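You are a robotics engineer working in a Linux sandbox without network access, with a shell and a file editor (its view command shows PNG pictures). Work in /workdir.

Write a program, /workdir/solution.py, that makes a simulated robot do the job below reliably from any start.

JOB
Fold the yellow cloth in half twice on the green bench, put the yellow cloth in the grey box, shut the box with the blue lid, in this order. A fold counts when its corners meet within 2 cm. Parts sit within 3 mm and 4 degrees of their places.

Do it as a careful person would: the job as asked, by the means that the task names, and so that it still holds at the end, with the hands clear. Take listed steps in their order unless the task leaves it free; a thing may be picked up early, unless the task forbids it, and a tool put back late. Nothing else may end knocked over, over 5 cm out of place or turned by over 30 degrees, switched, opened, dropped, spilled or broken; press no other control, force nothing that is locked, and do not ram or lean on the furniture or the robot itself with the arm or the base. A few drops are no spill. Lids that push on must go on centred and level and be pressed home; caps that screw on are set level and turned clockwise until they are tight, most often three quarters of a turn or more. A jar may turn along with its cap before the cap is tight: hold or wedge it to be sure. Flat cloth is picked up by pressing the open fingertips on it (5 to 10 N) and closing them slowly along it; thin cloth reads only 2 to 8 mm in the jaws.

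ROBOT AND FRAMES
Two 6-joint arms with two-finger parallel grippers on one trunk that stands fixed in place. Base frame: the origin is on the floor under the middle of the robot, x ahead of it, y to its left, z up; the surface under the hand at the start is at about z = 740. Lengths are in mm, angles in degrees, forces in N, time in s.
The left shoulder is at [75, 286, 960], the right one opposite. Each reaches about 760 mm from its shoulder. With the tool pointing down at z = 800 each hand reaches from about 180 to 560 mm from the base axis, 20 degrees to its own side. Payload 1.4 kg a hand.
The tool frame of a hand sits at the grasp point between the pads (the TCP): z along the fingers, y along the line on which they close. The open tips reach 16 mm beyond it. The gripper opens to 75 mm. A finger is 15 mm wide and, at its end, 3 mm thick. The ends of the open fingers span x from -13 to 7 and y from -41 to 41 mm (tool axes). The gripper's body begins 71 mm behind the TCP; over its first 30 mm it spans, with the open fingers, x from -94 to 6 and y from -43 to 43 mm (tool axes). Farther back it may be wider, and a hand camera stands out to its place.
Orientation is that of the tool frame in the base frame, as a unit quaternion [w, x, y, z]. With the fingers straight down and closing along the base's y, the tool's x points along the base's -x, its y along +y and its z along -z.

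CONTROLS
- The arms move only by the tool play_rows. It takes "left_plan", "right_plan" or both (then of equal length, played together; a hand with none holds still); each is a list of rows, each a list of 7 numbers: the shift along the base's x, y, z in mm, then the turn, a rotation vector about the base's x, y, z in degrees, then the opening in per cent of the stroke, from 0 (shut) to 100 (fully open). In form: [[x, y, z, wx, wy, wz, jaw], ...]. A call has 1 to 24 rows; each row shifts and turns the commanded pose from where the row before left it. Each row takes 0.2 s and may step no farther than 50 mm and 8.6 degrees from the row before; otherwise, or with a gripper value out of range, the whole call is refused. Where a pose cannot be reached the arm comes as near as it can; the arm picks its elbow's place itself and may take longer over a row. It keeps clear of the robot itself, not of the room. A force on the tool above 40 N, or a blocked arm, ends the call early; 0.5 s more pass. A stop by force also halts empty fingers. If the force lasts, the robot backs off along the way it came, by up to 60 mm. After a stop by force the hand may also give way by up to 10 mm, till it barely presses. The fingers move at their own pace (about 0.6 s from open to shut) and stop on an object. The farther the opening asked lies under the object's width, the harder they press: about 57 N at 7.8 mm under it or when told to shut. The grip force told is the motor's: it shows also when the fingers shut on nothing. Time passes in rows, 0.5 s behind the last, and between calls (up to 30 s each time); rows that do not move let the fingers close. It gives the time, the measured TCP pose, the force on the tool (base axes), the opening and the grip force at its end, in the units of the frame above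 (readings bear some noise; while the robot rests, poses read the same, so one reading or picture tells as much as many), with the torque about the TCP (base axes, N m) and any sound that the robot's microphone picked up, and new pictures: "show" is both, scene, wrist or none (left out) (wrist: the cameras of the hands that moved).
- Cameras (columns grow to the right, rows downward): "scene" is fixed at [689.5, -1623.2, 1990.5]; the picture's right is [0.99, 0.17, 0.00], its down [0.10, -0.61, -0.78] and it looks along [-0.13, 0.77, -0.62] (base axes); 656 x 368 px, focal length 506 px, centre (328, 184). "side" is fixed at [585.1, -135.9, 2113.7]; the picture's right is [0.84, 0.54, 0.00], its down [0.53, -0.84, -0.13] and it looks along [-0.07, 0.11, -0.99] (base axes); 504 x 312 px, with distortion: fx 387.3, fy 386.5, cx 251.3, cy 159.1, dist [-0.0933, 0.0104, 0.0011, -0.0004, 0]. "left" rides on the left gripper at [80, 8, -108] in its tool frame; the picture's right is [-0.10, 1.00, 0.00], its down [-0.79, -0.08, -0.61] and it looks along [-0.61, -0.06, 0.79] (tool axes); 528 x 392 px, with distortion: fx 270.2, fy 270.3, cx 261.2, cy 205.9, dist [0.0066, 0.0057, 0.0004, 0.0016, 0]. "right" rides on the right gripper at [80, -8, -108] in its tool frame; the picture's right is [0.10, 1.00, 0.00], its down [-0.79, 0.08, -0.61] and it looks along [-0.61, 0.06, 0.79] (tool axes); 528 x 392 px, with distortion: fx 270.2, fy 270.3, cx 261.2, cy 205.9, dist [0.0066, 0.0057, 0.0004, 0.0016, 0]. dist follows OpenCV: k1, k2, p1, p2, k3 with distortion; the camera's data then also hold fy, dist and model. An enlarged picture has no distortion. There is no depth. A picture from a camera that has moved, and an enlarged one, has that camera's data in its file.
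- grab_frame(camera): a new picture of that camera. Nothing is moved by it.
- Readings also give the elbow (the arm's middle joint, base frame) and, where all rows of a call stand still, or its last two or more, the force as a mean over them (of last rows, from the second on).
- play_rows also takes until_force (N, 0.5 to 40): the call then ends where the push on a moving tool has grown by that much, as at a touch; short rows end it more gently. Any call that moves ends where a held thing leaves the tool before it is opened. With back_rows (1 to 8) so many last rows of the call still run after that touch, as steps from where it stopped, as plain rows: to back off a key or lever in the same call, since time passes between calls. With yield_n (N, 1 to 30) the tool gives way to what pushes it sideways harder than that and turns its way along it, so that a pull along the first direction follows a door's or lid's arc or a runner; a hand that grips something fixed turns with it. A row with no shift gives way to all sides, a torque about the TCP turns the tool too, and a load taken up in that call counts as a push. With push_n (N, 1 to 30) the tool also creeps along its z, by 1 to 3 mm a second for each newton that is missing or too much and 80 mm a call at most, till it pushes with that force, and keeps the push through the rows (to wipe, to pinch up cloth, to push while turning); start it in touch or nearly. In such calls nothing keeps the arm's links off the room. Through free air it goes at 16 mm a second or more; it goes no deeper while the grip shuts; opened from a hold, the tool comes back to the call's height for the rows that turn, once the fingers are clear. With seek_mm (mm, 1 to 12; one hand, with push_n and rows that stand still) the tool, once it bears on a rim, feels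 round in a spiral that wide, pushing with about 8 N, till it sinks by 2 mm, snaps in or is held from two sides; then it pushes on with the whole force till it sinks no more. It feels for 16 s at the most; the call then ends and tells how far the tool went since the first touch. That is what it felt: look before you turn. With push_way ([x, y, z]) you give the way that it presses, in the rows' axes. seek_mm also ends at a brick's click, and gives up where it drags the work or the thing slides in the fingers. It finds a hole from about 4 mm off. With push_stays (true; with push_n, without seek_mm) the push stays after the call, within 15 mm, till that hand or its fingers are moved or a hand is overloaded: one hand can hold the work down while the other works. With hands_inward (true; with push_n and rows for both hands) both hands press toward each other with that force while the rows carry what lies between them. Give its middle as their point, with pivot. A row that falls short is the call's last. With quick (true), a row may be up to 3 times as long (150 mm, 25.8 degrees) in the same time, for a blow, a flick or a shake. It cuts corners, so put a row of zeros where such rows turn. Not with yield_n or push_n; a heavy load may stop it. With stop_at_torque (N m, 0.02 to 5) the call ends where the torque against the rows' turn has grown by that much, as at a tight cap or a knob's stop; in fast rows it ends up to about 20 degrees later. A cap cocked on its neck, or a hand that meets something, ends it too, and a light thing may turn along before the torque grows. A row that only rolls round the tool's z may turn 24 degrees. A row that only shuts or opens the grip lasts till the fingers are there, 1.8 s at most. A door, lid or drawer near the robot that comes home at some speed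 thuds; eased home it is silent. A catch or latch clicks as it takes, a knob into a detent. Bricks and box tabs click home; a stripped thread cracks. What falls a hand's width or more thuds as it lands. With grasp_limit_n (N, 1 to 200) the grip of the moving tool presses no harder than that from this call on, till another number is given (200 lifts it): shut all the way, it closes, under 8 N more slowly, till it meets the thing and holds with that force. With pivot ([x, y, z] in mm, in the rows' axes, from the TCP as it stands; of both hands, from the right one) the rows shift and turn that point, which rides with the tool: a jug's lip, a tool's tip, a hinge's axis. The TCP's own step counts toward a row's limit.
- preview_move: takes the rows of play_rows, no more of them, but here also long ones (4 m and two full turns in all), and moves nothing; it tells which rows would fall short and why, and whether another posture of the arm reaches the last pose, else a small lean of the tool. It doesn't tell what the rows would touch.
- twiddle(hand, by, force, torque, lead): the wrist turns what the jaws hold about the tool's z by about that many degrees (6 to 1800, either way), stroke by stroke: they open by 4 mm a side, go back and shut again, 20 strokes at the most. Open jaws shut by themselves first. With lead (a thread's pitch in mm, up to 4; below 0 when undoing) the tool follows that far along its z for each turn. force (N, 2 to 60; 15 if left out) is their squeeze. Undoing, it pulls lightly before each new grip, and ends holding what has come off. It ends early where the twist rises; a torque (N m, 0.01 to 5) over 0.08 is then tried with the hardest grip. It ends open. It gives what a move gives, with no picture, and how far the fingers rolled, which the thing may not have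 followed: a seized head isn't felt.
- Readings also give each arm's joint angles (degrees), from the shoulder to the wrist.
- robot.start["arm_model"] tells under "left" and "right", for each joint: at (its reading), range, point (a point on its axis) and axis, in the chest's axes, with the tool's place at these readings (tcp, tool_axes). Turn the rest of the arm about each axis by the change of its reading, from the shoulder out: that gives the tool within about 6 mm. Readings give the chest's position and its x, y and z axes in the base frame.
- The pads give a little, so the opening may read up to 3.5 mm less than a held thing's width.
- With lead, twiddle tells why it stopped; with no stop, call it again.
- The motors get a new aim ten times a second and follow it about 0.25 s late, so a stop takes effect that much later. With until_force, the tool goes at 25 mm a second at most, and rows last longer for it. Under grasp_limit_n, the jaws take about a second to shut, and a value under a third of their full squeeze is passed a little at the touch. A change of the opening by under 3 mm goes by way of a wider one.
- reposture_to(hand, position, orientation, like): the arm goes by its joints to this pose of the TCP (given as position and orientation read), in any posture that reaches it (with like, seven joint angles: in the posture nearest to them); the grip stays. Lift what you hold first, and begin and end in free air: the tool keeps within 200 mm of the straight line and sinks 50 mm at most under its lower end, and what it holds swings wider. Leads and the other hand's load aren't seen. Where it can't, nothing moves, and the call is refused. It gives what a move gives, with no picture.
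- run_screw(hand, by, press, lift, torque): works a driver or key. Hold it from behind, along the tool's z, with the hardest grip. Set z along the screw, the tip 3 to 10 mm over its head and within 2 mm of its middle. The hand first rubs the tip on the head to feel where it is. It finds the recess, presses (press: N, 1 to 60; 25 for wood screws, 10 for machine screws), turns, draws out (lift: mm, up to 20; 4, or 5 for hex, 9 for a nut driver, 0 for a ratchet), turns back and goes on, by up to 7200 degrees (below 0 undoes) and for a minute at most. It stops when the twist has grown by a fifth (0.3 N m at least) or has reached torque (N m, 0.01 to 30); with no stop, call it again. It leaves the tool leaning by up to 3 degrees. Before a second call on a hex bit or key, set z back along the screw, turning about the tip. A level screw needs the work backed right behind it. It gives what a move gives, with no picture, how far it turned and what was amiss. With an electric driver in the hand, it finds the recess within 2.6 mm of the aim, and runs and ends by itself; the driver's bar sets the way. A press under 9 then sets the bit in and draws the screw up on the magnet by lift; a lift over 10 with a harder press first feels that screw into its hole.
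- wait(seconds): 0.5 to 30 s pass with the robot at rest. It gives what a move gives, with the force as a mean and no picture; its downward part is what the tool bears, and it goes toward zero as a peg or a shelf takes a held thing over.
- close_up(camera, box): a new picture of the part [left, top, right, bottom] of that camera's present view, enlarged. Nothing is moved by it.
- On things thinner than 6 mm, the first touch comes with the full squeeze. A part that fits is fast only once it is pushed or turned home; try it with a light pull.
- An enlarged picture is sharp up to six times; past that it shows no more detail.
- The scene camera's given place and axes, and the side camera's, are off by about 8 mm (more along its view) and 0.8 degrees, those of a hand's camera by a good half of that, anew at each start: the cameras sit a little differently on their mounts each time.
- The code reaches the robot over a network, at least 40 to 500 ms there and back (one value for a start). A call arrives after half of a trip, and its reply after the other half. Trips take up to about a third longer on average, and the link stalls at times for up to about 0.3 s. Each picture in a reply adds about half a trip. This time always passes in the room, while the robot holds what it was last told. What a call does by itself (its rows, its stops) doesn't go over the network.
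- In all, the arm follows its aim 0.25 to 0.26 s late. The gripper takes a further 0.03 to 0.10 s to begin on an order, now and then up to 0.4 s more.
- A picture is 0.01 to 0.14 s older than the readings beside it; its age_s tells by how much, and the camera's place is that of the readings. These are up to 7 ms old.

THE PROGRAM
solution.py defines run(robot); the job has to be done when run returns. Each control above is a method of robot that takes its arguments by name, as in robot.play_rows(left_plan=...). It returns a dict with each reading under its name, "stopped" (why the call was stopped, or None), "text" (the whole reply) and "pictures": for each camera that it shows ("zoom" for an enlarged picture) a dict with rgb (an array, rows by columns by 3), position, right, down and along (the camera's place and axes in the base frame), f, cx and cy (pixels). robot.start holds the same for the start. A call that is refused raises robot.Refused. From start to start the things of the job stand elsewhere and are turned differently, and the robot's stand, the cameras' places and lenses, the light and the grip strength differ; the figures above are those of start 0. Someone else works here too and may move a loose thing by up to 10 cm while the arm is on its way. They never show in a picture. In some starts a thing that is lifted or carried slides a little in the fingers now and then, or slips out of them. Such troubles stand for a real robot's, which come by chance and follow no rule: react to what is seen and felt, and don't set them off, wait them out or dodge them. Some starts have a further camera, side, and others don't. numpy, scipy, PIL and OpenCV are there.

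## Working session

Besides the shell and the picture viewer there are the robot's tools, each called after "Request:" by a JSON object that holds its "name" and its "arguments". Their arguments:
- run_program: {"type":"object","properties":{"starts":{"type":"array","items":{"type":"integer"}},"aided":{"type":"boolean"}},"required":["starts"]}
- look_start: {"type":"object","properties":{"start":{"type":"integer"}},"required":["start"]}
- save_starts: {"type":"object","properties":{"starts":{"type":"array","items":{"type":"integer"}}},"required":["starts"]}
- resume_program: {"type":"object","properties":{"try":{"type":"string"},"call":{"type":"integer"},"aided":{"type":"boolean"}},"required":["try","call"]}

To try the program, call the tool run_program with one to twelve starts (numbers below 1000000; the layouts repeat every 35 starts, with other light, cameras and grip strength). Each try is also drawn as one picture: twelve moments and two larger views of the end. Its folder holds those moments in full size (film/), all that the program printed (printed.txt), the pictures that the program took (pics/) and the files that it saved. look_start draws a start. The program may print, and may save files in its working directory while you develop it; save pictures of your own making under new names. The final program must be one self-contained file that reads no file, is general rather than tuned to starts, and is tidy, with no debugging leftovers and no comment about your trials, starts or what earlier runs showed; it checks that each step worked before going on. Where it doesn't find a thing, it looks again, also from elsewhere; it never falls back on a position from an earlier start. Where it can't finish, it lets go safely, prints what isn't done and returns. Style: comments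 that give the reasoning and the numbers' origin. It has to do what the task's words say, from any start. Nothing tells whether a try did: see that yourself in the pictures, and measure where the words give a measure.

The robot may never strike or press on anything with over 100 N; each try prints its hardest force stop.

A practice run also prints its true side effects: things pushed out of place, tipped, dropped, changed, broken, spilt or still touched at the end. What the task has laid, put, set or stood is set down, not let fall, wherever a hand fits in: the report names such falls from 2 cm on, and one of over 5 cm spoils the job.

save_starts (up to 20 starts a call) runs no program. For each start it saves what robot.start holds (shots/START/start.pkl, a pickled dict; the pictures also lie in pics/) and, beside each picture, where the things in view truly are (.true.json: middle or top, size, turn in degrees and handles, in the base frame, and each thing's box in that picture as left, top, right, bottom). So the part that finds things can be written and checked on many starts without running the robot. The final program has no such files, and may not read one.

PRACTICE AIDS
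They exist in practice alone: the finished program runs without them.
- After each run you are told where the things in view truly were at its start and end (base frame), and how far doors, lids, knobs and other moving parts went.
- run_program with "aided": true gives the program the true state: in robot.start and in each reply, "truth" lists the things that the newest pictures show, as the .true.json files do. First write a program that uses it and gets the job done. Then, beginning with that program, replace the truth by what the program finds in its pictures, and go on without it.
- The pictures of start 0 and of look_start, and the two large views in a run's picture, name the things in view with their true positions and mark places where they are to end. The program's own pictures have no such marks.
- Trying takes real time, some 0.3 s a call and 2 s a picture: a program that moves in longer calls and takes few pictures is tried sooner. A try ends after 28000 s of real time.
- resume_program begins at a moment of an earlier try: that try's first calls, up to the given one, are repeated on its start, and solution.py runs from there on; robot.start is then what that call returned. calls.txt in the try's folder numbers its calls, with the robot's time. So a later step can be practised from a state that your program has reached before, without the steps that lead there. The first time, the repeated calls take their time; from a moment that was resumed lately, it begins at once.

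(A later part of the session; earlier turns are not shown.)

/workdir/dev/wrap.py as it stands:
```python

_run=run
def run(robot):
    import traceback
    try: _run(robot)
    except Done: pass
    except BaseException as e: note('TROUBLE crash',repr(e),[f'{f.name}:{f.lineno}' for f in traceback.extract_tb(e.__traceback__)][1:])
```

View /workdir/dev/m.png

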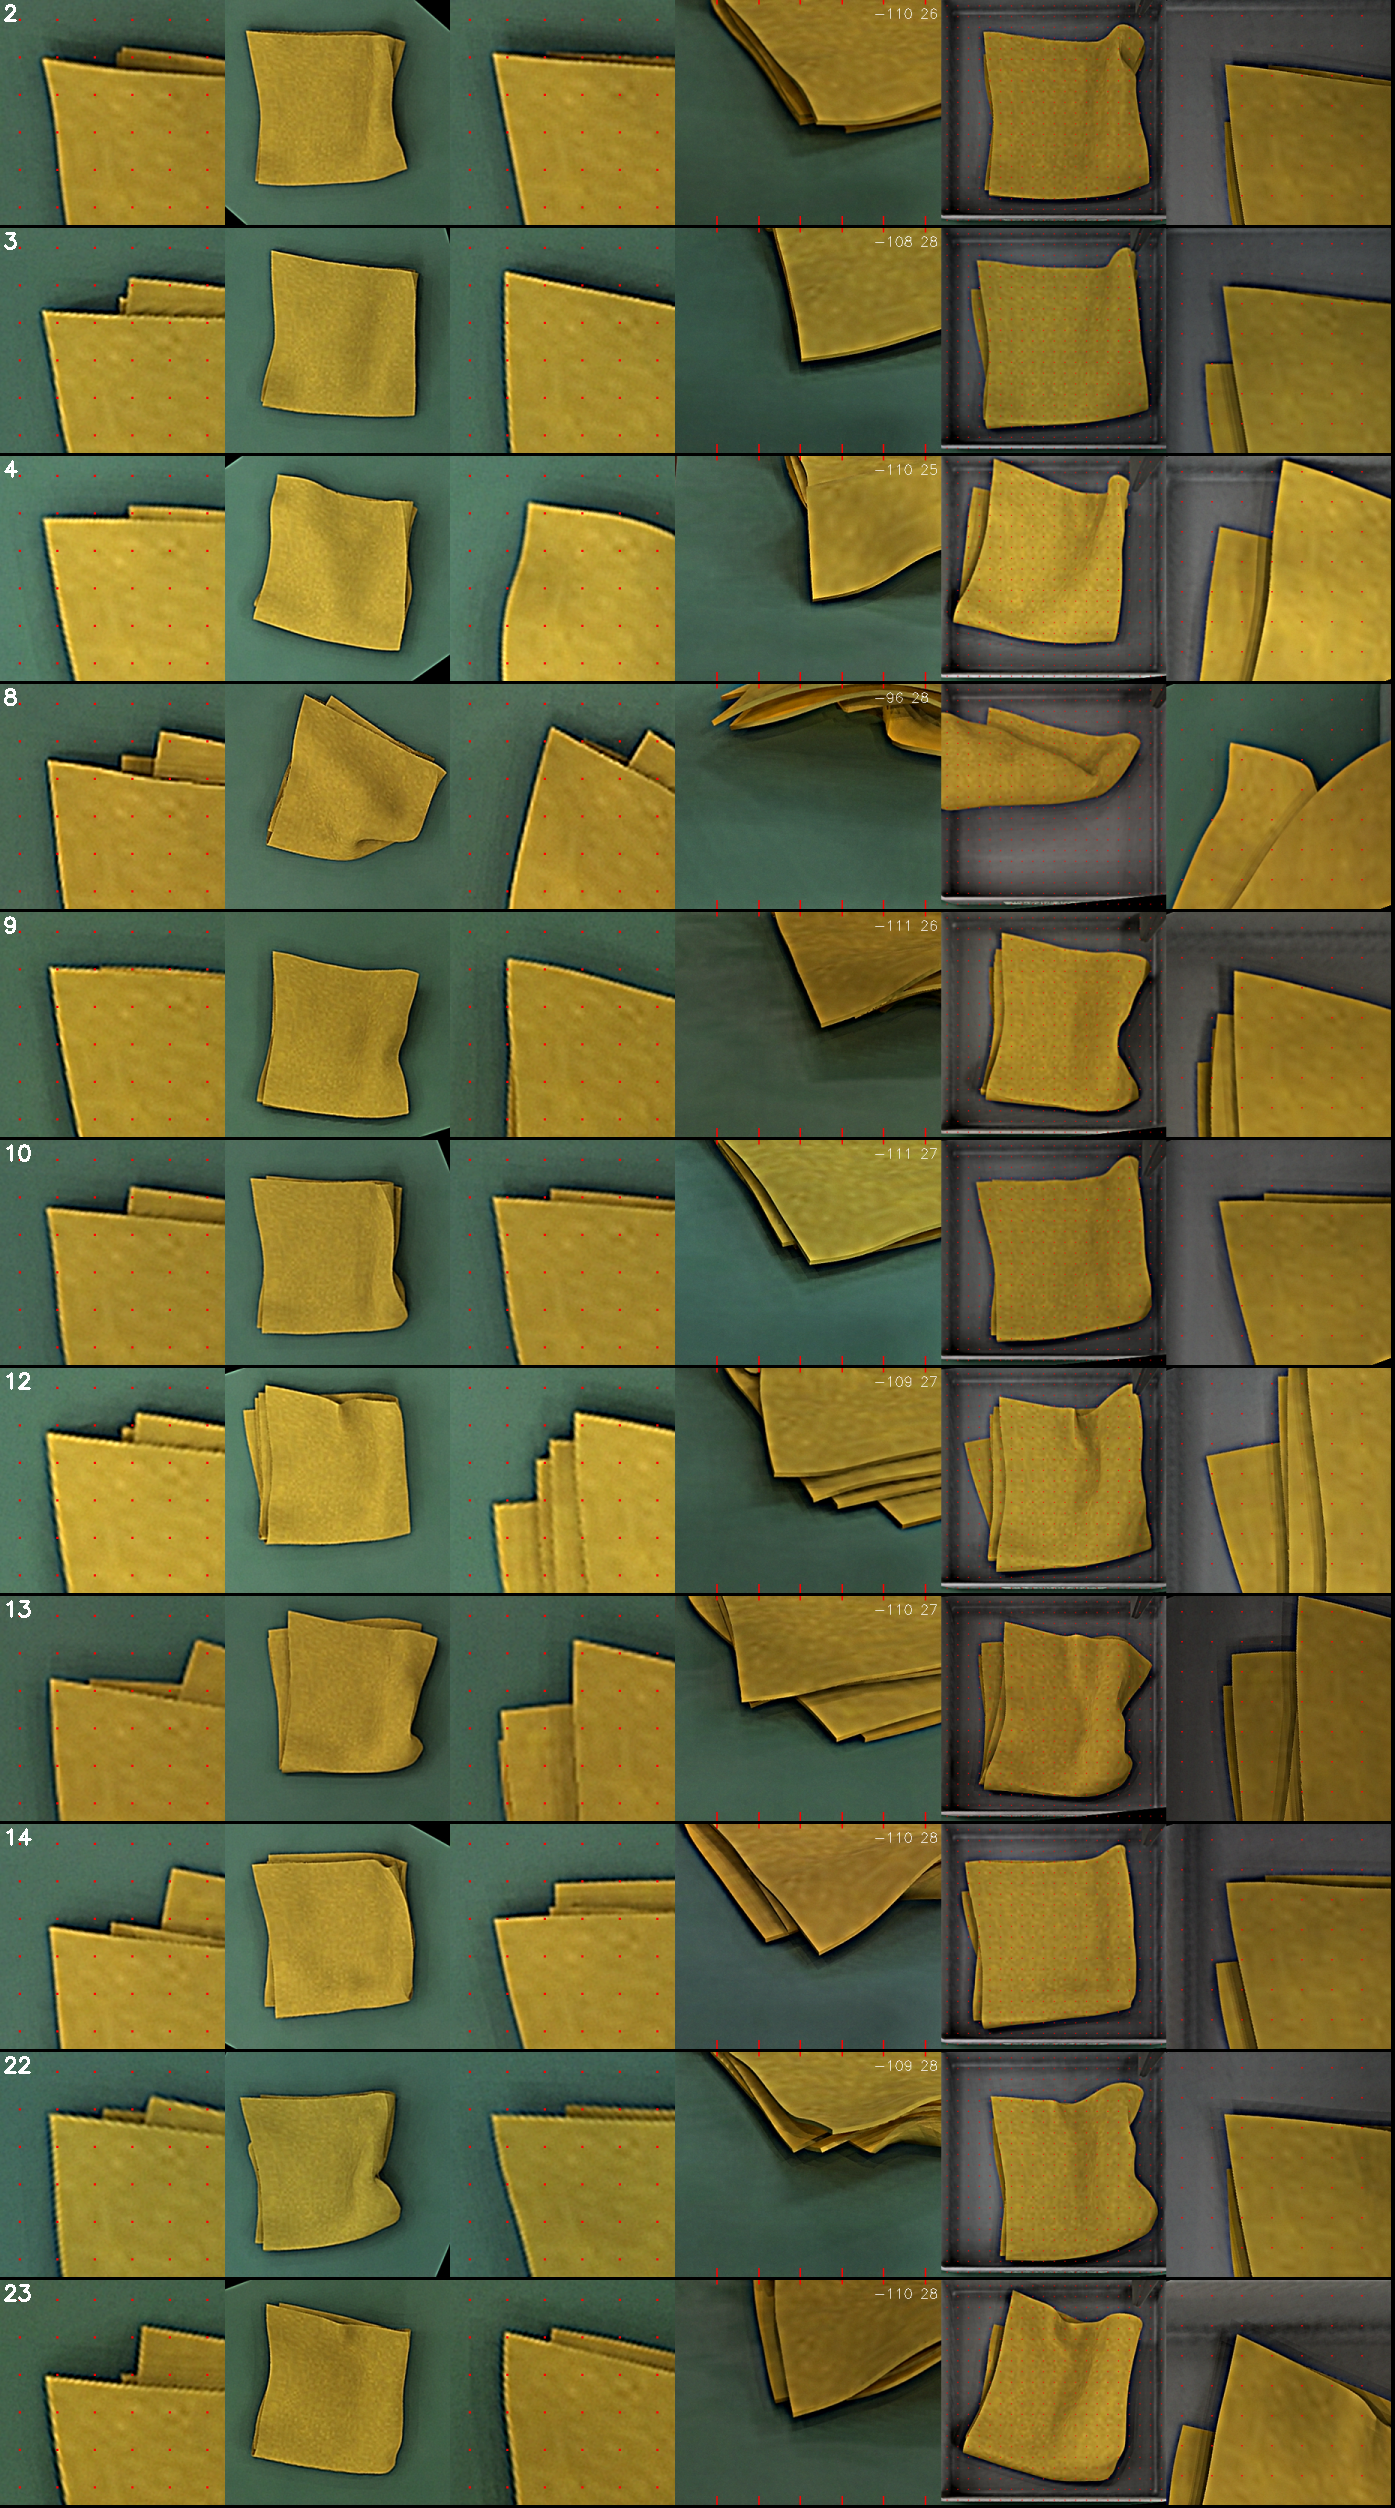

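```bash
cd /workdir; ls; ls dev | head -100; wc -l src/*.py dev/e.py dev/wrap.py
```

```text
__pycache__
dev
pics
runs
shots
solution.py
src
start0
_ck.py
_p.py
a_base_old.py
all_left.png
all_right.png
all_scene.png
all_side.png
an_cal.py
b.sh
b_job_old.py
boxes.py
cams.py
core.py
dbg.py
e.py
e1.py
e10.py
e11.py
e12.py
e13.py
e14.py
e15.py
e16.py
e17.py
e18.py
e19.py
e2.py
e20.py
e21.py
e22.py
e23.py
e24.py
e25.py
e27.py
e3.py
e30.py
e31.py
e32.py
e33.py
e34.py
e35.py
e36.py
e37.py
e38.py
e39.py
e4.py
e40.py
e41.py
e42.py
e5.py
e6.py
e7.py
e8.py
e9.py
e_cal.py
ev.py
ex.py
f1.py
f1a.py
f2.py
f3.py
f4.py
fold.py
g.sh
im.py
kin.py
l.sh
lay.py
lib0.py
list.py
m.png
m2.png
m84.png
m85.png
m89.png
m98.png
mk.sh
mkr.sh
mont.py
off.py
off2.py
om.py
om2.py
om3.py
q1.py
r22.py
r25.py
reg.py
res.sh
sm.py
sm2.py
src_055
src_069
src_070
src_083
src_089
src_090
src_095
t1.py
t2.py
  690 src/a_base.py
  118 src/b_job.py
  384 src/c_cloth.py
  172 src/d_lid.py
  139 src/dbg.py
  109 dev/e.py
    7 dev/wrap.py
 1619 total
```

```bash
cd /workdir; cat src/a_base.py
```

```text
import math
import re
from collections import namedtuple

import cv2
import numpy as np
from scipy import ndimage
from scipy.spatial.transform import Rotation

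UP = np.array([0.0, 0.0, 1.0])
AHEAD = np.array([1.0, 0.0, 0.0])
DOWN = np.diag([-1.0, 1.0, -1.0])
JOINTS = [0, 1, 3, 4, 5, 6]
STROKE = 75.0
EMPTY = 0.8
TIP = np.array([4.0, 0.0, 16.0])
APEX = np.array([7.0, 38.5, 14.0])
STIFFNESS = np.array([80.0, 80.0, 80.0, 10.0, 10.0, 10.0])
ERROR_MEAN = np.r_[np.zeros(6), 0.04, 0.06, 0.45, np.zeros(9)]
ERROR_SIGMA = np.r_[1.5, 1.5, 1.5, 3, 3, 3, 0.03, 0.04, 0.2, 4, 4, 8, 0.5, 0.5, 0.5, 15, 15, 15]
PLAY = np.array([0.2, 0.15, 0.15, 0.25, 0.25, 0.3])
EASINGS = sorted((math.hypot(tilt, twist), tilt, twist) for tilt in range(-30, 55, 5) for twist in range(0, 40, 6))
EDGE_TERMS = 5
CELL = 4.0
GRID = np.stack(np.meshgrid(np.arange(140, 900, CELL), np.arange(-640, 640, CELL), 0.0, indexing="ij"), -1)[:, :, 0]

Slab = namedtuple("Slab", "name colour half radius depth top knob")
LID = Slab("lid", "blue", 102.0, 10.0, 3.0, 9.0, 26.0)
BOX = Slab("box", "grey", 100.0, 9.0, 45.0, 45.0, 0.0)
KNOB = 13.0
# (z, least x, greatest x, half width at the least)
HULL = [(16, -13, 7, 0), (-12, -35, 15, 10), (-40, -60, 22, 20), (-71, -94, 30, 43), (-101, -94, 105, 43)]


class Trouble(Exception):
    """A step did not work."""


def turn(degrees):
    return cv2.Rodrigues(np.radians(np.asarray(degrees, float)))[0]


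def turn_vector(matrix):
    return np.degrees(Rotation.from_matrix(matrix).as_rotvec())


def unit(v):
    return np.asarray(v, float) / np.linalg.norm(v)


def heading(degrees):
    return np.array([np.cos(np.radians(degrees)), np.sin(np.radians(degrees)), 0.0])


def bearing(v):
    return np.degrees(np.arctan2(v[1], v[0]))


def wrap(degrees, period=360.0):
    return (degrees + period / 2) % period - period / 2


def hand_axes(yaw=0.0, tilt=0.0):
    return turn([0, 0, yaw]) @ turn([0, -tilt, 0]) @ DOWN


def fit(blocks, mean, sigma, scales, first=None):
    x = np.array(mean if first is None else first, float)
    weight = 1.0 / np.asarray(sigma, float) ** 2
    for scale in scales:
        normal, slope = np.diag(weight), weight * (x - mean)
        for function, index in blocks:
            part = x[index]
            miss = function(part)
            if len(miss) == 0:
                continue
            jac = np.array([function(part + 1e-3 * e) - miss for e in np.eye(len(part))]).T / 1e-3
            trust = 1.0 / (1.0 + (miss / scale) ** 2)
            normal[np.ix_(index, index)] += jac.T @ (jac * trust[:, None])
            slope[index] += jac.T @ (trust * miss)
        x -= np.linalg.solve(normal, slope)
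    return x


class Arm:
    def __init__(self, name, start):
        self.name = name
        self.side = 1 if name == "left" else -1
        model, chest = start["arm_model"][name], np.array(start["chest position"])
        self.zero = np.array(model["at"])[JOINTS]
        self.limits = np.array(model["range"])[JOINTS]
        self.points = np.array(model["point"])[JOINTS] + chest
        self.axes = np.array([unit(a) for a in np.array(model["axis"])[JOINTS]])
        self.tool = (np.array(model["tcp"]) + chest,
                     Rotation.from_matrix(np.array(model["tool_axes"]).T).as_matrix())
        self.base = self.points[0]
        place, rot, points, _ = self.chain(np.array([0, 0, 90, 90, 90, 0]))
        self.shoulder = points[1] - self.base
        self.wrist = rot.T @ (np.array([points[5][0], place[1], points[4][2]]) - place)
        forearm = points[3] - points[2]
        self.lengths = points[2][2] - points[1][2], np.linalg.norm(forearm), points[3][2] - points[4][2]
        self.crook = math.atan2(forearm[2], forearm[0])
        self.errors = ERROR_MEAN.copy()
        self.trim = np.zeros(6)
        self.read(start)
        self.command = self.chain(self.angles)[:2]
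        self.adrift = True
        self.jaw = self.width
        place, axes = camera_pose(start["pictures"][name])
        self.mount = (self.command[1].T @ (place - self.command[0]), self.command[1].T @ axes)

    def read(self, reply):
        self.angles = np.array(reply[self.name + "_joint angles"])[JOINTS]
        self.width = reply[self.name + "_gripper_width"]
        self.force = np.array(reply.get(self.name + "_mean force", reply[self.name + "_ft_force"]))

    def chain(self, angles):
        rot, shift, points, axes = np.eye(3), np.zeros(3), [], []
        for point, axis, angle in zip(self.points, self.axes, angles - self.zero):
            points.append(rot @ point + shift)
            axes.append(rot @ axis)
            rot = rot @ turn(axis * angle)
            shift = points[-1] - rot @ point
        return rot @ self.tool[0] + shift, rot @ self.tool[1], np.array(points), np.array(axes)

    def moments(self, angles):
        place, rot, points, axes = self.chain(angles)
        masses = [(2, points[2], 9.0), (3, points[3], 8.0), (6, place + rot @ [-40, 0, -120], 12.0)]
        return np.array([sum(np.cross(at - points[j], -UP * newtons) @ axes[j] / 1000
                             for link, at, newtons in masses if link > j) for j in (1, 2, 3)])

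    def slack(self, angles, errors=None, moments=None):
        errors = self.errors if errors is None else errors
        moments = self.moments(angles) if moments is None else moments
        return errors[:6] + np.r_[0, errors[6:9] * moments, 0, 0]

    def pose(self):
        place, rot = self.chain(self.angles + self.slack(self.angles))[:2]
        return place + self.errors[15:], rot

    def tip(self):
        place, rot = self.pose()
        return place + rot @ TIP

    def lens(self, errors=None):
        errors = self.errors if errors is None else errors
        return self.mount[0] + self.mount[1] @ errors[9:12], self.mount[1] @ turn(errors[12:15])

    def camera(self, angles, errors=None, moments=None, play=0.0):
        errors = self.errors if errors is None else errors
        place, rot = self.chain(angles + self.slack(angles, errors, moments) + play)[:2]
        offset, axes = self.lens(errors)
        return place + errors[15:] + rot @ offset, rot @ axes

    def solve(self, place, rot, margin=0.0):
        wrist = place - self.errors[15:] + rot @ self.wrist - self.base
        swing = math.atan2(wrist[1], wrist[0])
        cos, sin = math.cos(swing), math.sin(swing)
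        x, _, z = (np.array([[cos, sin, 0], [-sin, cos, 0], [0, 0, 1]]) @ rot).T
        pitch = math.atan2(z[0], z[2]) % (2 * math.pi)
        level = np.array([math.cos(pitch), 0, -math.sin(pitch)])
        roll = math.atan2(x @ [-z[1] * math.sin(pitch), math.hypot(z[0], z[2]), -z[1] * math.cos(pitch)], x @ level)
        upper, fore, link = self.lengths
        out = math.hypot(wrist[0], wrist[1]) - self.shoulder[0] - link * math.sin(pitch)
        high = wrist[2] - self.shoulder[2] - link * math.cos(pitch)
        bend = (out ** 2 + high ** 2 - upper ** 2 - fore ** 2) / (2 * upper * fore)
        if abs(bend) > math.cos(math.radians(3 * margin)):
            return None
        bend = math.acos(bend)
        lift = math.atan2(out, high) - math.atan2(fore * math.sin(bend), upper + fore * math.cos(bend))
        elbow = bend + self.crook
        angles = np.degrees([-self.side * swing, lift, elbow, pitch - lift - elbow,
                             math.pi / 2 + self.side * math.asin(z[1]), -self.side * roll])
        inside = (angles > self.limits[:, 0] + margin).all() and (angles < self.limits[:, 1] - margin).all()
        return angles if inside else None

    def reaches(self, tip, rot, margin=6.0):
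        place = tip - rot @ TIP
        camera, palm = place + rot @ self.mount[0] - self.base, place - 160 * rot[:, 2]
        clear = (camera[0] > 138 or camera[2] > 50) and palm[0] > (252 if abs(palm[1]) < 200 else 225)
        return clear and self.solve(place, rot, margin) is not None

    def ease(self, tip, rot, margin=6.0):
        """The reachable axes nearest to the wanted ones, and how far they differ."""
        swing = bearing(tip - self.base)
        back = -np.sign(wrap(bearing(-rot[:, 0]) - swing))
        for cost, tilt, twist in EASINGS:
            eased = turn(heading(swing - 90) * tilt) @ turn(UP * back * twist) @ rot
            if self.reaches(tip, eased, margin):
                return eased, cost
        return rot, np.inf

    def aim(self, tip, rot):
        angles = self.solve(tip - rot @ TIP, rot)
        if angles is None:
            raise Trouble(f"the {self.name} hand cannot reach {np.round(tip)}")
        return angles - self.slack(angles)

    def order(self, tip, rot, push=None):
        angles = self.aim(tip, rot)
        if push is not None:
            points, axes = self.chain(angles)[2:]
            angles = angles + np.degrees(np.cross(axes, tip - points) @ push / 1000 / STIFFNESS)
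        return self.chain(angles + self.trim)[:2]


def camera_pose(picture):
    axes = np.c_[picture["right"], picture["down"], picture["along"]]
    return np.array(picture["position"], float), Rotation.from_matrix(axes).as_matrix()


class View:
    def __init__(self, picture, arm=None):
        self.rgb = picture["rgb"]
        self.arm = arm
        self.angles = None if arm is None else arm.angles.copy()
        self.place, self.axes = camera_pose(picture) if arm is None else arm.camera(arm.angles)
        self.focal = picture["f"]
        self.matrix = np.array([[picture["f"], 0, picture["cx"] - 0.5],
                                [0, picture.get("fy", picture["f"]), picture["cy"] - 0.5], [0, 0, 1]])
        self.dist = np.array(picture.get("dist", np.zeros(5)), float)
        hsv = cv2.cvtColor(cv2.GaussianBlur(self.rgb, (0, 0), 0.7), cv2.COLOR_RGB2HSV).astype(int)
        hue, sat, val = 2 * hsv[..., 0], hsv[..., 1], hsv[..., 2]
        self.yellow = (hue > 32) & (hue < 70) & (sat > 145) & (val > 35)
        self.green = (hue > 80) & (hue < 190) & (sat > 45) & (val > 18)
        self.blue = (hue > 205) & (hue < 250) & (sat > 80) & (val > 40)
        self.grey = (sat < 60) & (val > 55) & ~self.green

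    def rays(self, pixels):
        if len(pixels) == 0:
            return np.zeros((0, 3))
        flat = cv2.undistortPoints(np.array(pixels, float).reshape(-1, 1, 2), self.matrix, self.dist)
        return np.c_[flat.reshape(-1, 2), np.ones(len(pixels))]

    def on_level(self, pixels, z):
        rays = self.rays(pixels) @ self.axes.T
        return self.place + rays * ((z - self.place[2]) / np.minimum(rays[:, 2:], -1e-3))

    def pixels(self, points):
        local = (np.asarray(points, float).reshape(-1, 3) - self.place) @ self.axes
        flat = local[:, :2] / np.maximum(local[:, 2:], 1e-6)
        ahead = (local[:, 2] > 1) & (np.abs(flat).max(axis=1) < 1.5)
        x, y = np.where(ahead[:, None], flat, 0.0).T
        k1, k2, p1, p2, k3 = self.dist
        r2 = x * x + y * y
        radial = 1 + r2 * (k1 + r2 * (k2 + r2 * k3))
        bent = np.c_[x * radial + 2 * p1 * x * y + p2 * (r2 + 2 * x * x),
                     y * radial + p1 * (r2 + 2 * y * y) + 2 * p2 * x * y]
        return np.where(ahead[:, None], bent * np.diag(self.matrix)[:2] + self.matrix[:2, 2], -1e4)

    def at(self, image, pixels, order=0):
        pixels = np.asarray(pixels)
        return ndimage.map_coordinates(image, [pixels[..., 1], pixels[..., 0]], order=order)

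    def border(self, mask, outside, shade, every=5):
        """Sub-pixel points where the mask meets the outside mask."""
        labels, _ = ndimage.label(mask)
        mask = mask & (np.bincount(labels.ravel())[labels] > 300)
        contours = cv2.findContours(mask.astype(np.uint8), cv2.RETR_EXTERNAL, cv2.CHAIN_APPROX_NONE)[0]
        if not contours:
            return np.zeros((0, 2))
        pixels = np.vstack([c[::every, 0] for c in contours])
        pixels = pixels[((pixels > 6) & (pixels < np.array(mask.shape[::-1]) - 7)).all(axis=1)]
        slope = np.dstack(np.gradient(cv2.GaussianBlur(mask.astype(np.float32), (0, 0), 2))[::-1])
        out = -slope[pixels[:, 1], pixels[:, 0]]
        out /= np.linalg.norm(out, axis=1, keepdims=True) + 1e-9
        keep = self.at(outside, pixels + 5 * out) & self.at(outside, pixels + 3 * out)
        pixels, out = pixels[keep], out[keep]
        steps = np.arange(-4, 4.01, 0.25)
        profile = self.at(shade, pixels[:, None] + steps[:, None] * out[:, None], 1)
        high, low = profile[:, :4].mean(axis=1), profile[:, -4:].mean(axis=1)
        share = np.clip((profile - low[:, None]) / (high - low + 1e-6)[:, None], 0, 1)
        return pixels + out * (0.25 * share.sum(axis=1) - 4.125)[:, None]

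    def yellowness(self):
        return self.rgb.astype(np.float32) @ np.float32([1.0, 0.3, -0.8])

    def rim(self, colour):
        rgb = self.rgb.astype(np.float32)
        return self.border(getattr(self, colour), self.green, rgb @ np.float32([0.5, -1.0, 0.5]), 3)

    def cloth_border(self, every=5):
        return self.border(self.yellow, self.green, self.yellowness(), every)


def finger_apexes(view):
    """Pixels of the two finger ends, each only where cloth lies behind it."""
    arm, found = view.arm, {}
    shade = view.yellowness()
    for sign in (1, -1):
        local = (APEX * [1, sign, 1] - arm.mount[0]) @ arm.mount[1]
        u, v = np.round(view.matrix @ local / local[2])[:2].astype(int)
        left, top = u - 40, v - 35
        patch, cloth = shade[top:v + 35, left:u + 40], view.yellow[top:v + 35, left:u + 40]
        if cloth.mean() < 0.3:
            continue
        bright, dark = np.median(patch[cloth]), np.percentile(patch, 2)
        fine = cv2.resize(patch, None, fx=4, fy=4, interpolation=cv2.INTER_LINEAR)
        labels, _ = ndimage.label(fine < (bright + dark) / 2)
        lowest = labels[-1][labels[-1] > 0]
        if len(lowest) == 0:
            continue
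        rows, columns = np.nonzero(labels == np.bincount(lowest).argmax())
        end = rows < rows.min() + 8
        apex = np.array([left + (columns[end].mean() + 0.5) / 4 - 0.5, top + rows.min() / 4 - 0.5])
        around = np.linspace(np.pi, 2 * np.pi, 9)
        if rows.min() > 8 and np.ptp(columns[end]) < 40 and view.at(
                view.yellow, apex + 6 * np.c_[np.cos(around), np.sin(around)]).all():
            found[sign] = apex
    return found


def outline_miss(points, corners, bows):
    nearest, miss, normals = np.full(len(points), 1e9), np.zeros(len(points)), np.zeros((len(points), 2))
    for k in range(4):
        edge = corners[(k + 1) % 4] - corners[k]
        length = np.linalg.norm(edge)
        normal = np.array([edge[1], -edge[0]]) / length
        along = (points - corners[k]) @ edge / length ** 2
        within = np.clip(along, 0, 1)
        off = (points - corners[k]) @ normal - np.sin(np.pi * np.outer(within, 1 + np.arange(EDGE_TERMS))) @ bows[k]
        distance = np.hypot(off, (along - within) * length)
        closer = distance < nearest
        nearest[closer], miss[closer], normals[closer] = distance[closer], np.copysign(distance, off)[closer], normal
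    return miss, normals
< truncated lines 326-407 >
...2], -0.05)
            off, normals = outline_miss(place[:2] + ways[:, :2] * depth[:, None],
                                        x[:8].reshape(4, 2), x[9:shape].reshape(4, -1))
            slant = np.abs(ways[:, 2]) / np.hypot(ways[:, 2], (ways[:, :2] * normals).sum(axis=1))
            return off * slant * view.focal / depth / 0.7
        return miss

    def apex_block(view, sign, ray):
        def miss(x):
            offset, axes = view.arm.lens(x)
            local = (APEX * [1, sign, 1] - offset) @ axes
            return (local[:2] / local[2] - ray[:2]) * view.focal / 0.7
        return miss

    def square(x):
        sides = np.linalg.norm(x.reshape(4, 2) - np.roll(x.reshape(4, 2), 1, axis=0), axis=1)
        return np.r_[(sides - sides.mean()) / 4, (np.linalg.norm(x[:2] - x[4:6]) - np.linalg.norm(x[2:4] - x[6:])) / 10]

    def anchor_block(arm):
        angles = np.mean([view.angles for view in views if view.arm is arm], axis=0)
        read, moments = arm.chain(angles)[0], arm.moments(angles)
        return lambda x: (arm.chain(angles + arm.slack(angles, x, moments))[0] + x[15:] - read) / 4

    blocks += [(square, np.arange(8))] + [(anchor_block(arm), own[arm]) for arm in arms]
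    for view in views:
        play = sum(map(len, mean)) + np.arange(6)
        mean.append(np.zeros(6))
        sigma.append(PLAY)
        pixels = view.cloth_border()
        near = np.linalg.norm(view.on_level(pixels, bench) - corners.mean(axis=0), axis=1) < 300
        edges.append((edge_block(view, view.rays(pixels[near]), view.arm.moments(view.angles)),
                      np.r_[np.arange(shape), own[view.arm], play]))
        blocks += [(apex_block(view, sign, view.rays([pixel])[0]), own[view.arm])
                   for sign, pixel in finger_apexes(view).items()]
    x = fit(edges + blocks, np.concatenate(mean), np.concatenate(sigma), [60, 40, 25, 15, 10, 6, 4, 3, 2, 2, 2, 2])
    for arm in arms:
        arm.errors = x[own[arm]]
    misses = [np.percentile(np.abs(f(x[i])), 75) * 0.7 if len(f(x[i])) else 0.0 for f, i in edges]
    play = np.abs([x[i[-6:]] / PLAY for _, i in edges]).max()
    note("calibrate", x[8], np.round(misses, 2).tolist(), play, len(blocks) - 3)  #D
    return Sheet(np.c_[x[:8].reshape(4, 2), np.full(4, x[8])], x[9:shape].reshape(4, -1)), max(misses) < 1.5 and play < 4


def spot_slab(views, slab, height, least=0.25):
    """Rough pose of the box or lid: a square rimmed with its colour, with green all round it."""
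    counts = np.zeros((3, GRID[..., 0].size))
    for view in views:
        pixels = view.pixels(GRID + UP * height)
        counts += [view.at(mask, pixels) for mask in (getattr(view, slab.colour), view.yellow, view.green)]
    seen = counts.sum(axis=0).reshape(GRID.shape[:2]) > 0
    own, yellow, green = (counts / (counts.sum(axis=0) + 1e-6)).reshape(3, *GRID.shape[:2]).astype(np.float32)
    reach = np.arange(-38, 39) * CELL
    offsets = np.stack(np.meshgrid(reach, reach, 0.0, indexing="ij"), -1)[:, :, 0]
    best = 0.0, None
    for yaw in range(-42, 48, 6):
        out = np.abs(offsets @ turn(UP * yaw)).max(axis=-1) - slab.half
        score = 1.0
        for share, low, high in ((own + yellow, -slab.half - 1, -2), (own, -18, -2), (green + 0.4 * ~seen, 2, 18)):
            zone = ((out > low) & (out < high)).astype(np.float32)
            score = score * cv2.filter2D(share.astype(np.float32), -1, zone / zone.sum(), borderType=cv2.BORDER_CONSTANT)
        if score.max() > best[0]:
            best = score.max(), (GRID.reshape(-1, 3)[score.argmax()] + UP * height, turn(UP * yaw))
    note("spot", slab.name, best[0], best[1] and (best[1][0], bearing(best[1][1][:, 0])))  #D
    return best[1] if best[0] > least else None


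def trace_slab(views, slab, guess, sigma, gate=25.0):
    """Fits the silhouette; gives the pose and how many of the four sides were seen to fit."""
    rays = [view.rays(view.rim(slab.colour)) @ view.axes.T for view in views]
    eyes = np.vstack([np.tile(view.place, (len(own), 1)) for view, own in zip(views, rays)])
    rays = np.vstack(rays)
    steep = rays[:, 2] < -0.3
    eyes, rays = eyes[steep], rays[steep]

    def pose(x):
        return guess[0] + x[:3], turn(x[3:]) @ guess[1]

    def grazes(x):
        place, rot = pose(x)
        start, way = (eyes - place) @ rot, rays @ rot
        depth = (np.linspace(0, -slab.depth, 2 + int(slab.depth / 6)) - start[:, 2:]) / way[:, 2:]
        points = start[:, None, :2] + way[:, None, :2] * depth[..., None]
        corner = np.abs(points) - (slab.half - slab.radius)
        out = np.linalg.norm(np.maximum(corner, 0), axis=-1) + np.minimum(corner.max(axis=-1), 0) - slab.radius
        return out.min(axis=1), points[np.arange(len(out)), out.argmin(axis=1)]

    near = np.abs(grazes(np.zeros(6))[0]) < gate
    eyes, rays = eyes[near], rays[near]
    x = fit([(lambda x: grazes(x)[0], np.arange(6))], np.zeros(6), sigma, [15, 10, 6, 3, 2, 1, 1, 0.7])
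    out, points = grazes(x)
    points = points[np.abs(out) < 1.5]
    sides = np.bincount(np.round(np.arctan2(points[:, 1], points[:, 0]) / (np.pi / 2)).astype(int) % 4, minlength=4)
    note("trace", slab.name, pose(x)[0], turn_vector(pose(x)[1]), sides, len(out), np.round(np.median(np.abs(out)), 2) if len(out) else None)  #D
    return pose(x), int((sides >= 10).sum())


def between(a, b, t):
    return a[0] + t * (b[0] - a[0]), turn(t * turn_vector(b[1] @ a[1].T)) @ a[1]


def viewpoint(arm, target, distance, yaw, tilt=0.0, ahead=22.0):
    """A pose from which the hand camera sees the target, `ahead` degrees off the tool's z."""
    for extra in range(0, 60, 5):
        rot = turn(heading(bearing(target - arm.base) - 90) * extra) @ hand_axes(yaw, tilt)
        sight = rot @ [-np.sin(np.radians(ahead)), 0, np.cos(np.radians(ahead))]
        tip = target - distance * sight + rot @ (TIP - arm.mount[0])
        if arm.reaches(tip, rot):
            return tip, rot
    return None


class Rig:
    def __init__(self, robot):
        self.robot = robot
        self.left, self.right = self.arms = [Arm(name, robot.start) for name in ("left", "right")]
        self.fixed = [name for name in ("scene", "side") if name in robot.start["pictures"]]
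        self.bench = 740.0
        self.reply = robot.start
        self.free = np.zeros(GRID.shape[:2], bool)
        self.places = {"cloth": None, "box": None, "lid": None}
        self.size = None

    def play(self, commands, jaws=None, **options):
        """commands: arm -> list of commanded poses, one for each row."""
        count, done = len(next(iter(commands.values()))), 0
        while done < count:
            part, plans = range(done, min(done + 24, count)), {}
            for arm, poses in commands.items():
                rows = plans[arm.name + "_plan"] = []
                for k in part:
                    arm.jaw = arm.jaw if jaws is None else jaws[k]
                    step = np.r_[poses[k][0] - arm.command[0], turn_vector(poses[k][1] @ arm.command[1].T)]
                    step /= max(1.0, np.linalg.norm(step[:3]) / 49, np.linalg.norm(step[3:]) / 8.5)
                    rows.append([*step.tolist(), float(np.clip(100 * arm.jaw / STROKE, 0, 100))])
                    arm.command = arm.command[0] + step[:3], turn(step[3:]) @ arm.command[1]
            self.reply = self.robot.play_rows(**plans, **options)
            for arm in self.arms:
                arm.read(self.reply)
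            stopped, done = self.reply["stopped"] or "", part.stop
            if stopped or "out of reach" in self.reply["text"]:
                note("STOPPED", self.reply["time_s"], [k.replace("out of reach, approached as far as the arm can","short")[:105] for k in self.reply["text"].split("\n") if not re.match("(left|right|chest|time)[_ ][a-z_ ]*:|stops so|.*joints allow", k)], [a.width for a in commands])  #D
                for arm in commands:
                    if stopped or arm.name + " hand out of reach" in self.reply["text"]:
                        arm.command, arm.adrift = arm.chain(arm.angles)[:2], True
                row = re.search(r"row (\d+)", stopped)
                if row and "left the tool" in stopped and all(arm.width > EMPTY for arm in commands):
                    done = min(part.start + int(row.group(1)), count - 1)
                elif stopped or max(map(float, re.findall(r"short by ([\d.]+) mm", self.reply["text"])), default=99) > 12:
                    return False
        return True

    def follow(self, tracks, speed, jaw=None, **options):
        """tracks: arm -> commanded poses to pass through; speed in mm/s."""
        tracks = {arm: [arm.command] + list(track) for arm, track in tracks.items()}
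        cost = np.max([[max(np.linalg.norm(b[0] - a[0]) / (0.2 * speed),
                            np.linalg.norm(turn_vector(b[1] @ a[1].T)) / min(8.0, 0.1 * speed), 1e-6)
                        for a, b in zip(track, track[1:])] for track in tracks.values()], axis=0)
        marks = np.r_[0, np.cumsum(cost)]
        pace = np.ones(int(np.ceil(marks[-1])) + 1)
        pace[0] = pace[-1] = 0.5
        where = np.interp(np.cumsum(pace) / pace.sum() * marks[-1], marks, np.arange(len(marks)))
        legs = np.minimum(where.astype(int), len(cost) - 1)
        commands = {arm: [between(track[k], track[k + 1], w - k) for k, w in zip(legs, where)]
                    for arm, track in tracks.items()}
        return self.play(commands, None if jaw is None else [jaw] * len(where), **options)

    def move(self, stations, speed=100.0, jaw=None):
        """stations: a list of dicts arm -> (tip, axes), passed in straight lines."""
        if not self.follow({arm: [arm.order(*poses[arm]) for poses in stations] for arm in stations[0]}, speed, jaw):
            raise Trouble("a move was cut short")

    def travel(self, goals, jaw=None):
        tracks = {}
        for arm, (tip, rot) in goals.items():
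            arm.trim = np.zeros(6)
            goal = arm.aim(tip, rot)
            track = [arm.chain(arm.angles + t * (goal - arm.angles))[:2] for t in np.linspace(0, 1, 9)]
            floor = min(track[0][0][2], track[-1][0][2])
            tracks[arm] = [(place + UP * max(0.0, floor - place[2]), axes) for place, axes in track[1:]]
        if not self.follow(tracks, 220.0, jaw):
            return False
        for arm in goals:
            if arm.adrift:
                self.anchor(arm)
        return True

    def allows(self, stations):
        """Asks the robot whether it would pass these stations clear of itself."""
        plans = {}
        for arm in stations[0]:
            if any(arm.solve(poses[arm][0] - poses[arm][1] @ TIP, poses[arm][1]) is None for poses in stations):
                return False
            track = [arm.command] + [arm.order(*poses[arm]) for poses in stations]
            plans[arm.name + "_plan"] = [[*(b[0] - a[0]).tolist(), *turn_vector(b[1] @ a[1].T).tolist(), min(100.0, 100 * arm.jaw / STROKE)]
                                         for a, b in zip(track, track[1:])]
        text = self.robot.preview_move(**plans)["text"]
        if "fall short" in text: note("preview", text[:150])  #D
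        return "fall short" not in text

    def anchor(self, arm):
        x, y, z, w = Rotation.from_matrix(arm.command[1]).as_quat()
        try:
            self.reply = self.robot.reposture_to(hand=arm.name, position=arm.command[0].tolist(), orientation=[w, x, y, z],
                                                 like=self.reply[arm.name + "_joint angles"])
        except self.robot.Refused:
            return
        arm.read(self.reply)
        arm.adrift = False

    def settle(self, poses, tolerance=1.0):
        for _ in range(3):
            off = {arm: pose for arm, pose in poses.items()
                   if np.linalg.norm((arm.tip() - pose[0]) * [1, 1, 0.5]) > tolerance
                   or np.linalg.norm(turn_vector(arm.pose()[1] @ pose[1].T)) > 0.5 * tolerance}
            if not off:
                break
            for arm, pose in off.items():
                arm.trim = np.clip(arm.trim + 0.8 * (arm.aim(*pose) - arm.angles), -2, 2)
            self.play({arm: [arm.order(*pose)] * 2 for arm, pose in off.items()})
        show(self, "settled", list(poses), poses)  #D

    def press(self, poses, force):
        tracks = {arm: [arm.order(tip - UP, rot), arm.order(tip, rot, -force * UP)] for arm, (tip, rot) in poses.items()}
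        if not self.follow(tracks, 40.0):
            raise Trouble("the hand met something on its way down")

    def hold(self, arms, jaws):
        return self.play({arm: [arm.command] * len(jaws) for arm in arms}, jaws)

    def home(self, arm):
        return np.array([280.0, arm.side * 330.0, self.bench + 220]), hand_axes()

    def look(self, arm):
        return View(self.robot.grab_frame(camera=arm.name)["pictures"][arm.name], arm)

    def look_fixed(self):
        return [View(self.robot.grab_frame(camera=name)["pictures"][name]) for name in self.fixed]

    def chart(self, views):
        free, taken = False, False
        for view in views:
            pixels = view.pixels(GRID + UP * self.bench)
            free = free | view.at(view.green | view.yellow, pixels)
            taken = taken | view.at(view.blue | view.grey, pixels)
        self.free = np.where(free | taken, free, self.free.ravel()).reshape(self.free.shape)

    def room(self):
        """A function: how far points lie inside the free part of the bench (below 0: outside)."""
        free = ndimage.binary_closing(self.free, iterations=2)
        depth = CELL * (ndimage.distance_transform_edt(free) - ndimage.distance_transform_edt(~free))
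        return lambda points: ndimage.map_coordinates(depth, ((points - GRID[0, 0])[:, :2] / CELL).T, order=1, mode="nearest")

    def gap(self, points):
        """How near the points come to the box, the lid or its knob."""
        least = np.inf
        for slab in (BOX, LID):
            pose = self.places[slab.name]
            if pose is not None:
                local = (points - pose[0]) @ pose[1]
                for half, top in ((slab.half, 0.0), (KNOB, slab.knob)):
                    out = np.c_[np.abs(local[:, :2]) - half, local[:, 2] - top]
                    least = min(least, (np.linalg.norm(np.maximum(out, 0), axis=1) + np.minimum(out.max(axis=1), 0)).min())
        return least


def hull(stations, jaw):
    """Points on the outside of the hands at these stations."""
    local = np.array([(x, sign * max(half, jaw / 2 + 4), z) for z, low, high, half in HULL
                      for x in np.linspace(low, high, 5) for sign in (-1, 0, 1)]) - TIP
    return np.vstack([tip + local @ rot.T for poses in stations for tip, rot in poses.values()])


def eased(poses):
    return {arm: (tip, arm.ease(tip, rot)[0]) for arm, (tip, rot) in poses.items()}


def shifted(poses, shift):
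    return {arm: (tip + shift, rot) for arm, (tip, rot) in poses.items()}


def raised(poses, height):
    return eased(shifted(poses, UP * height))
```

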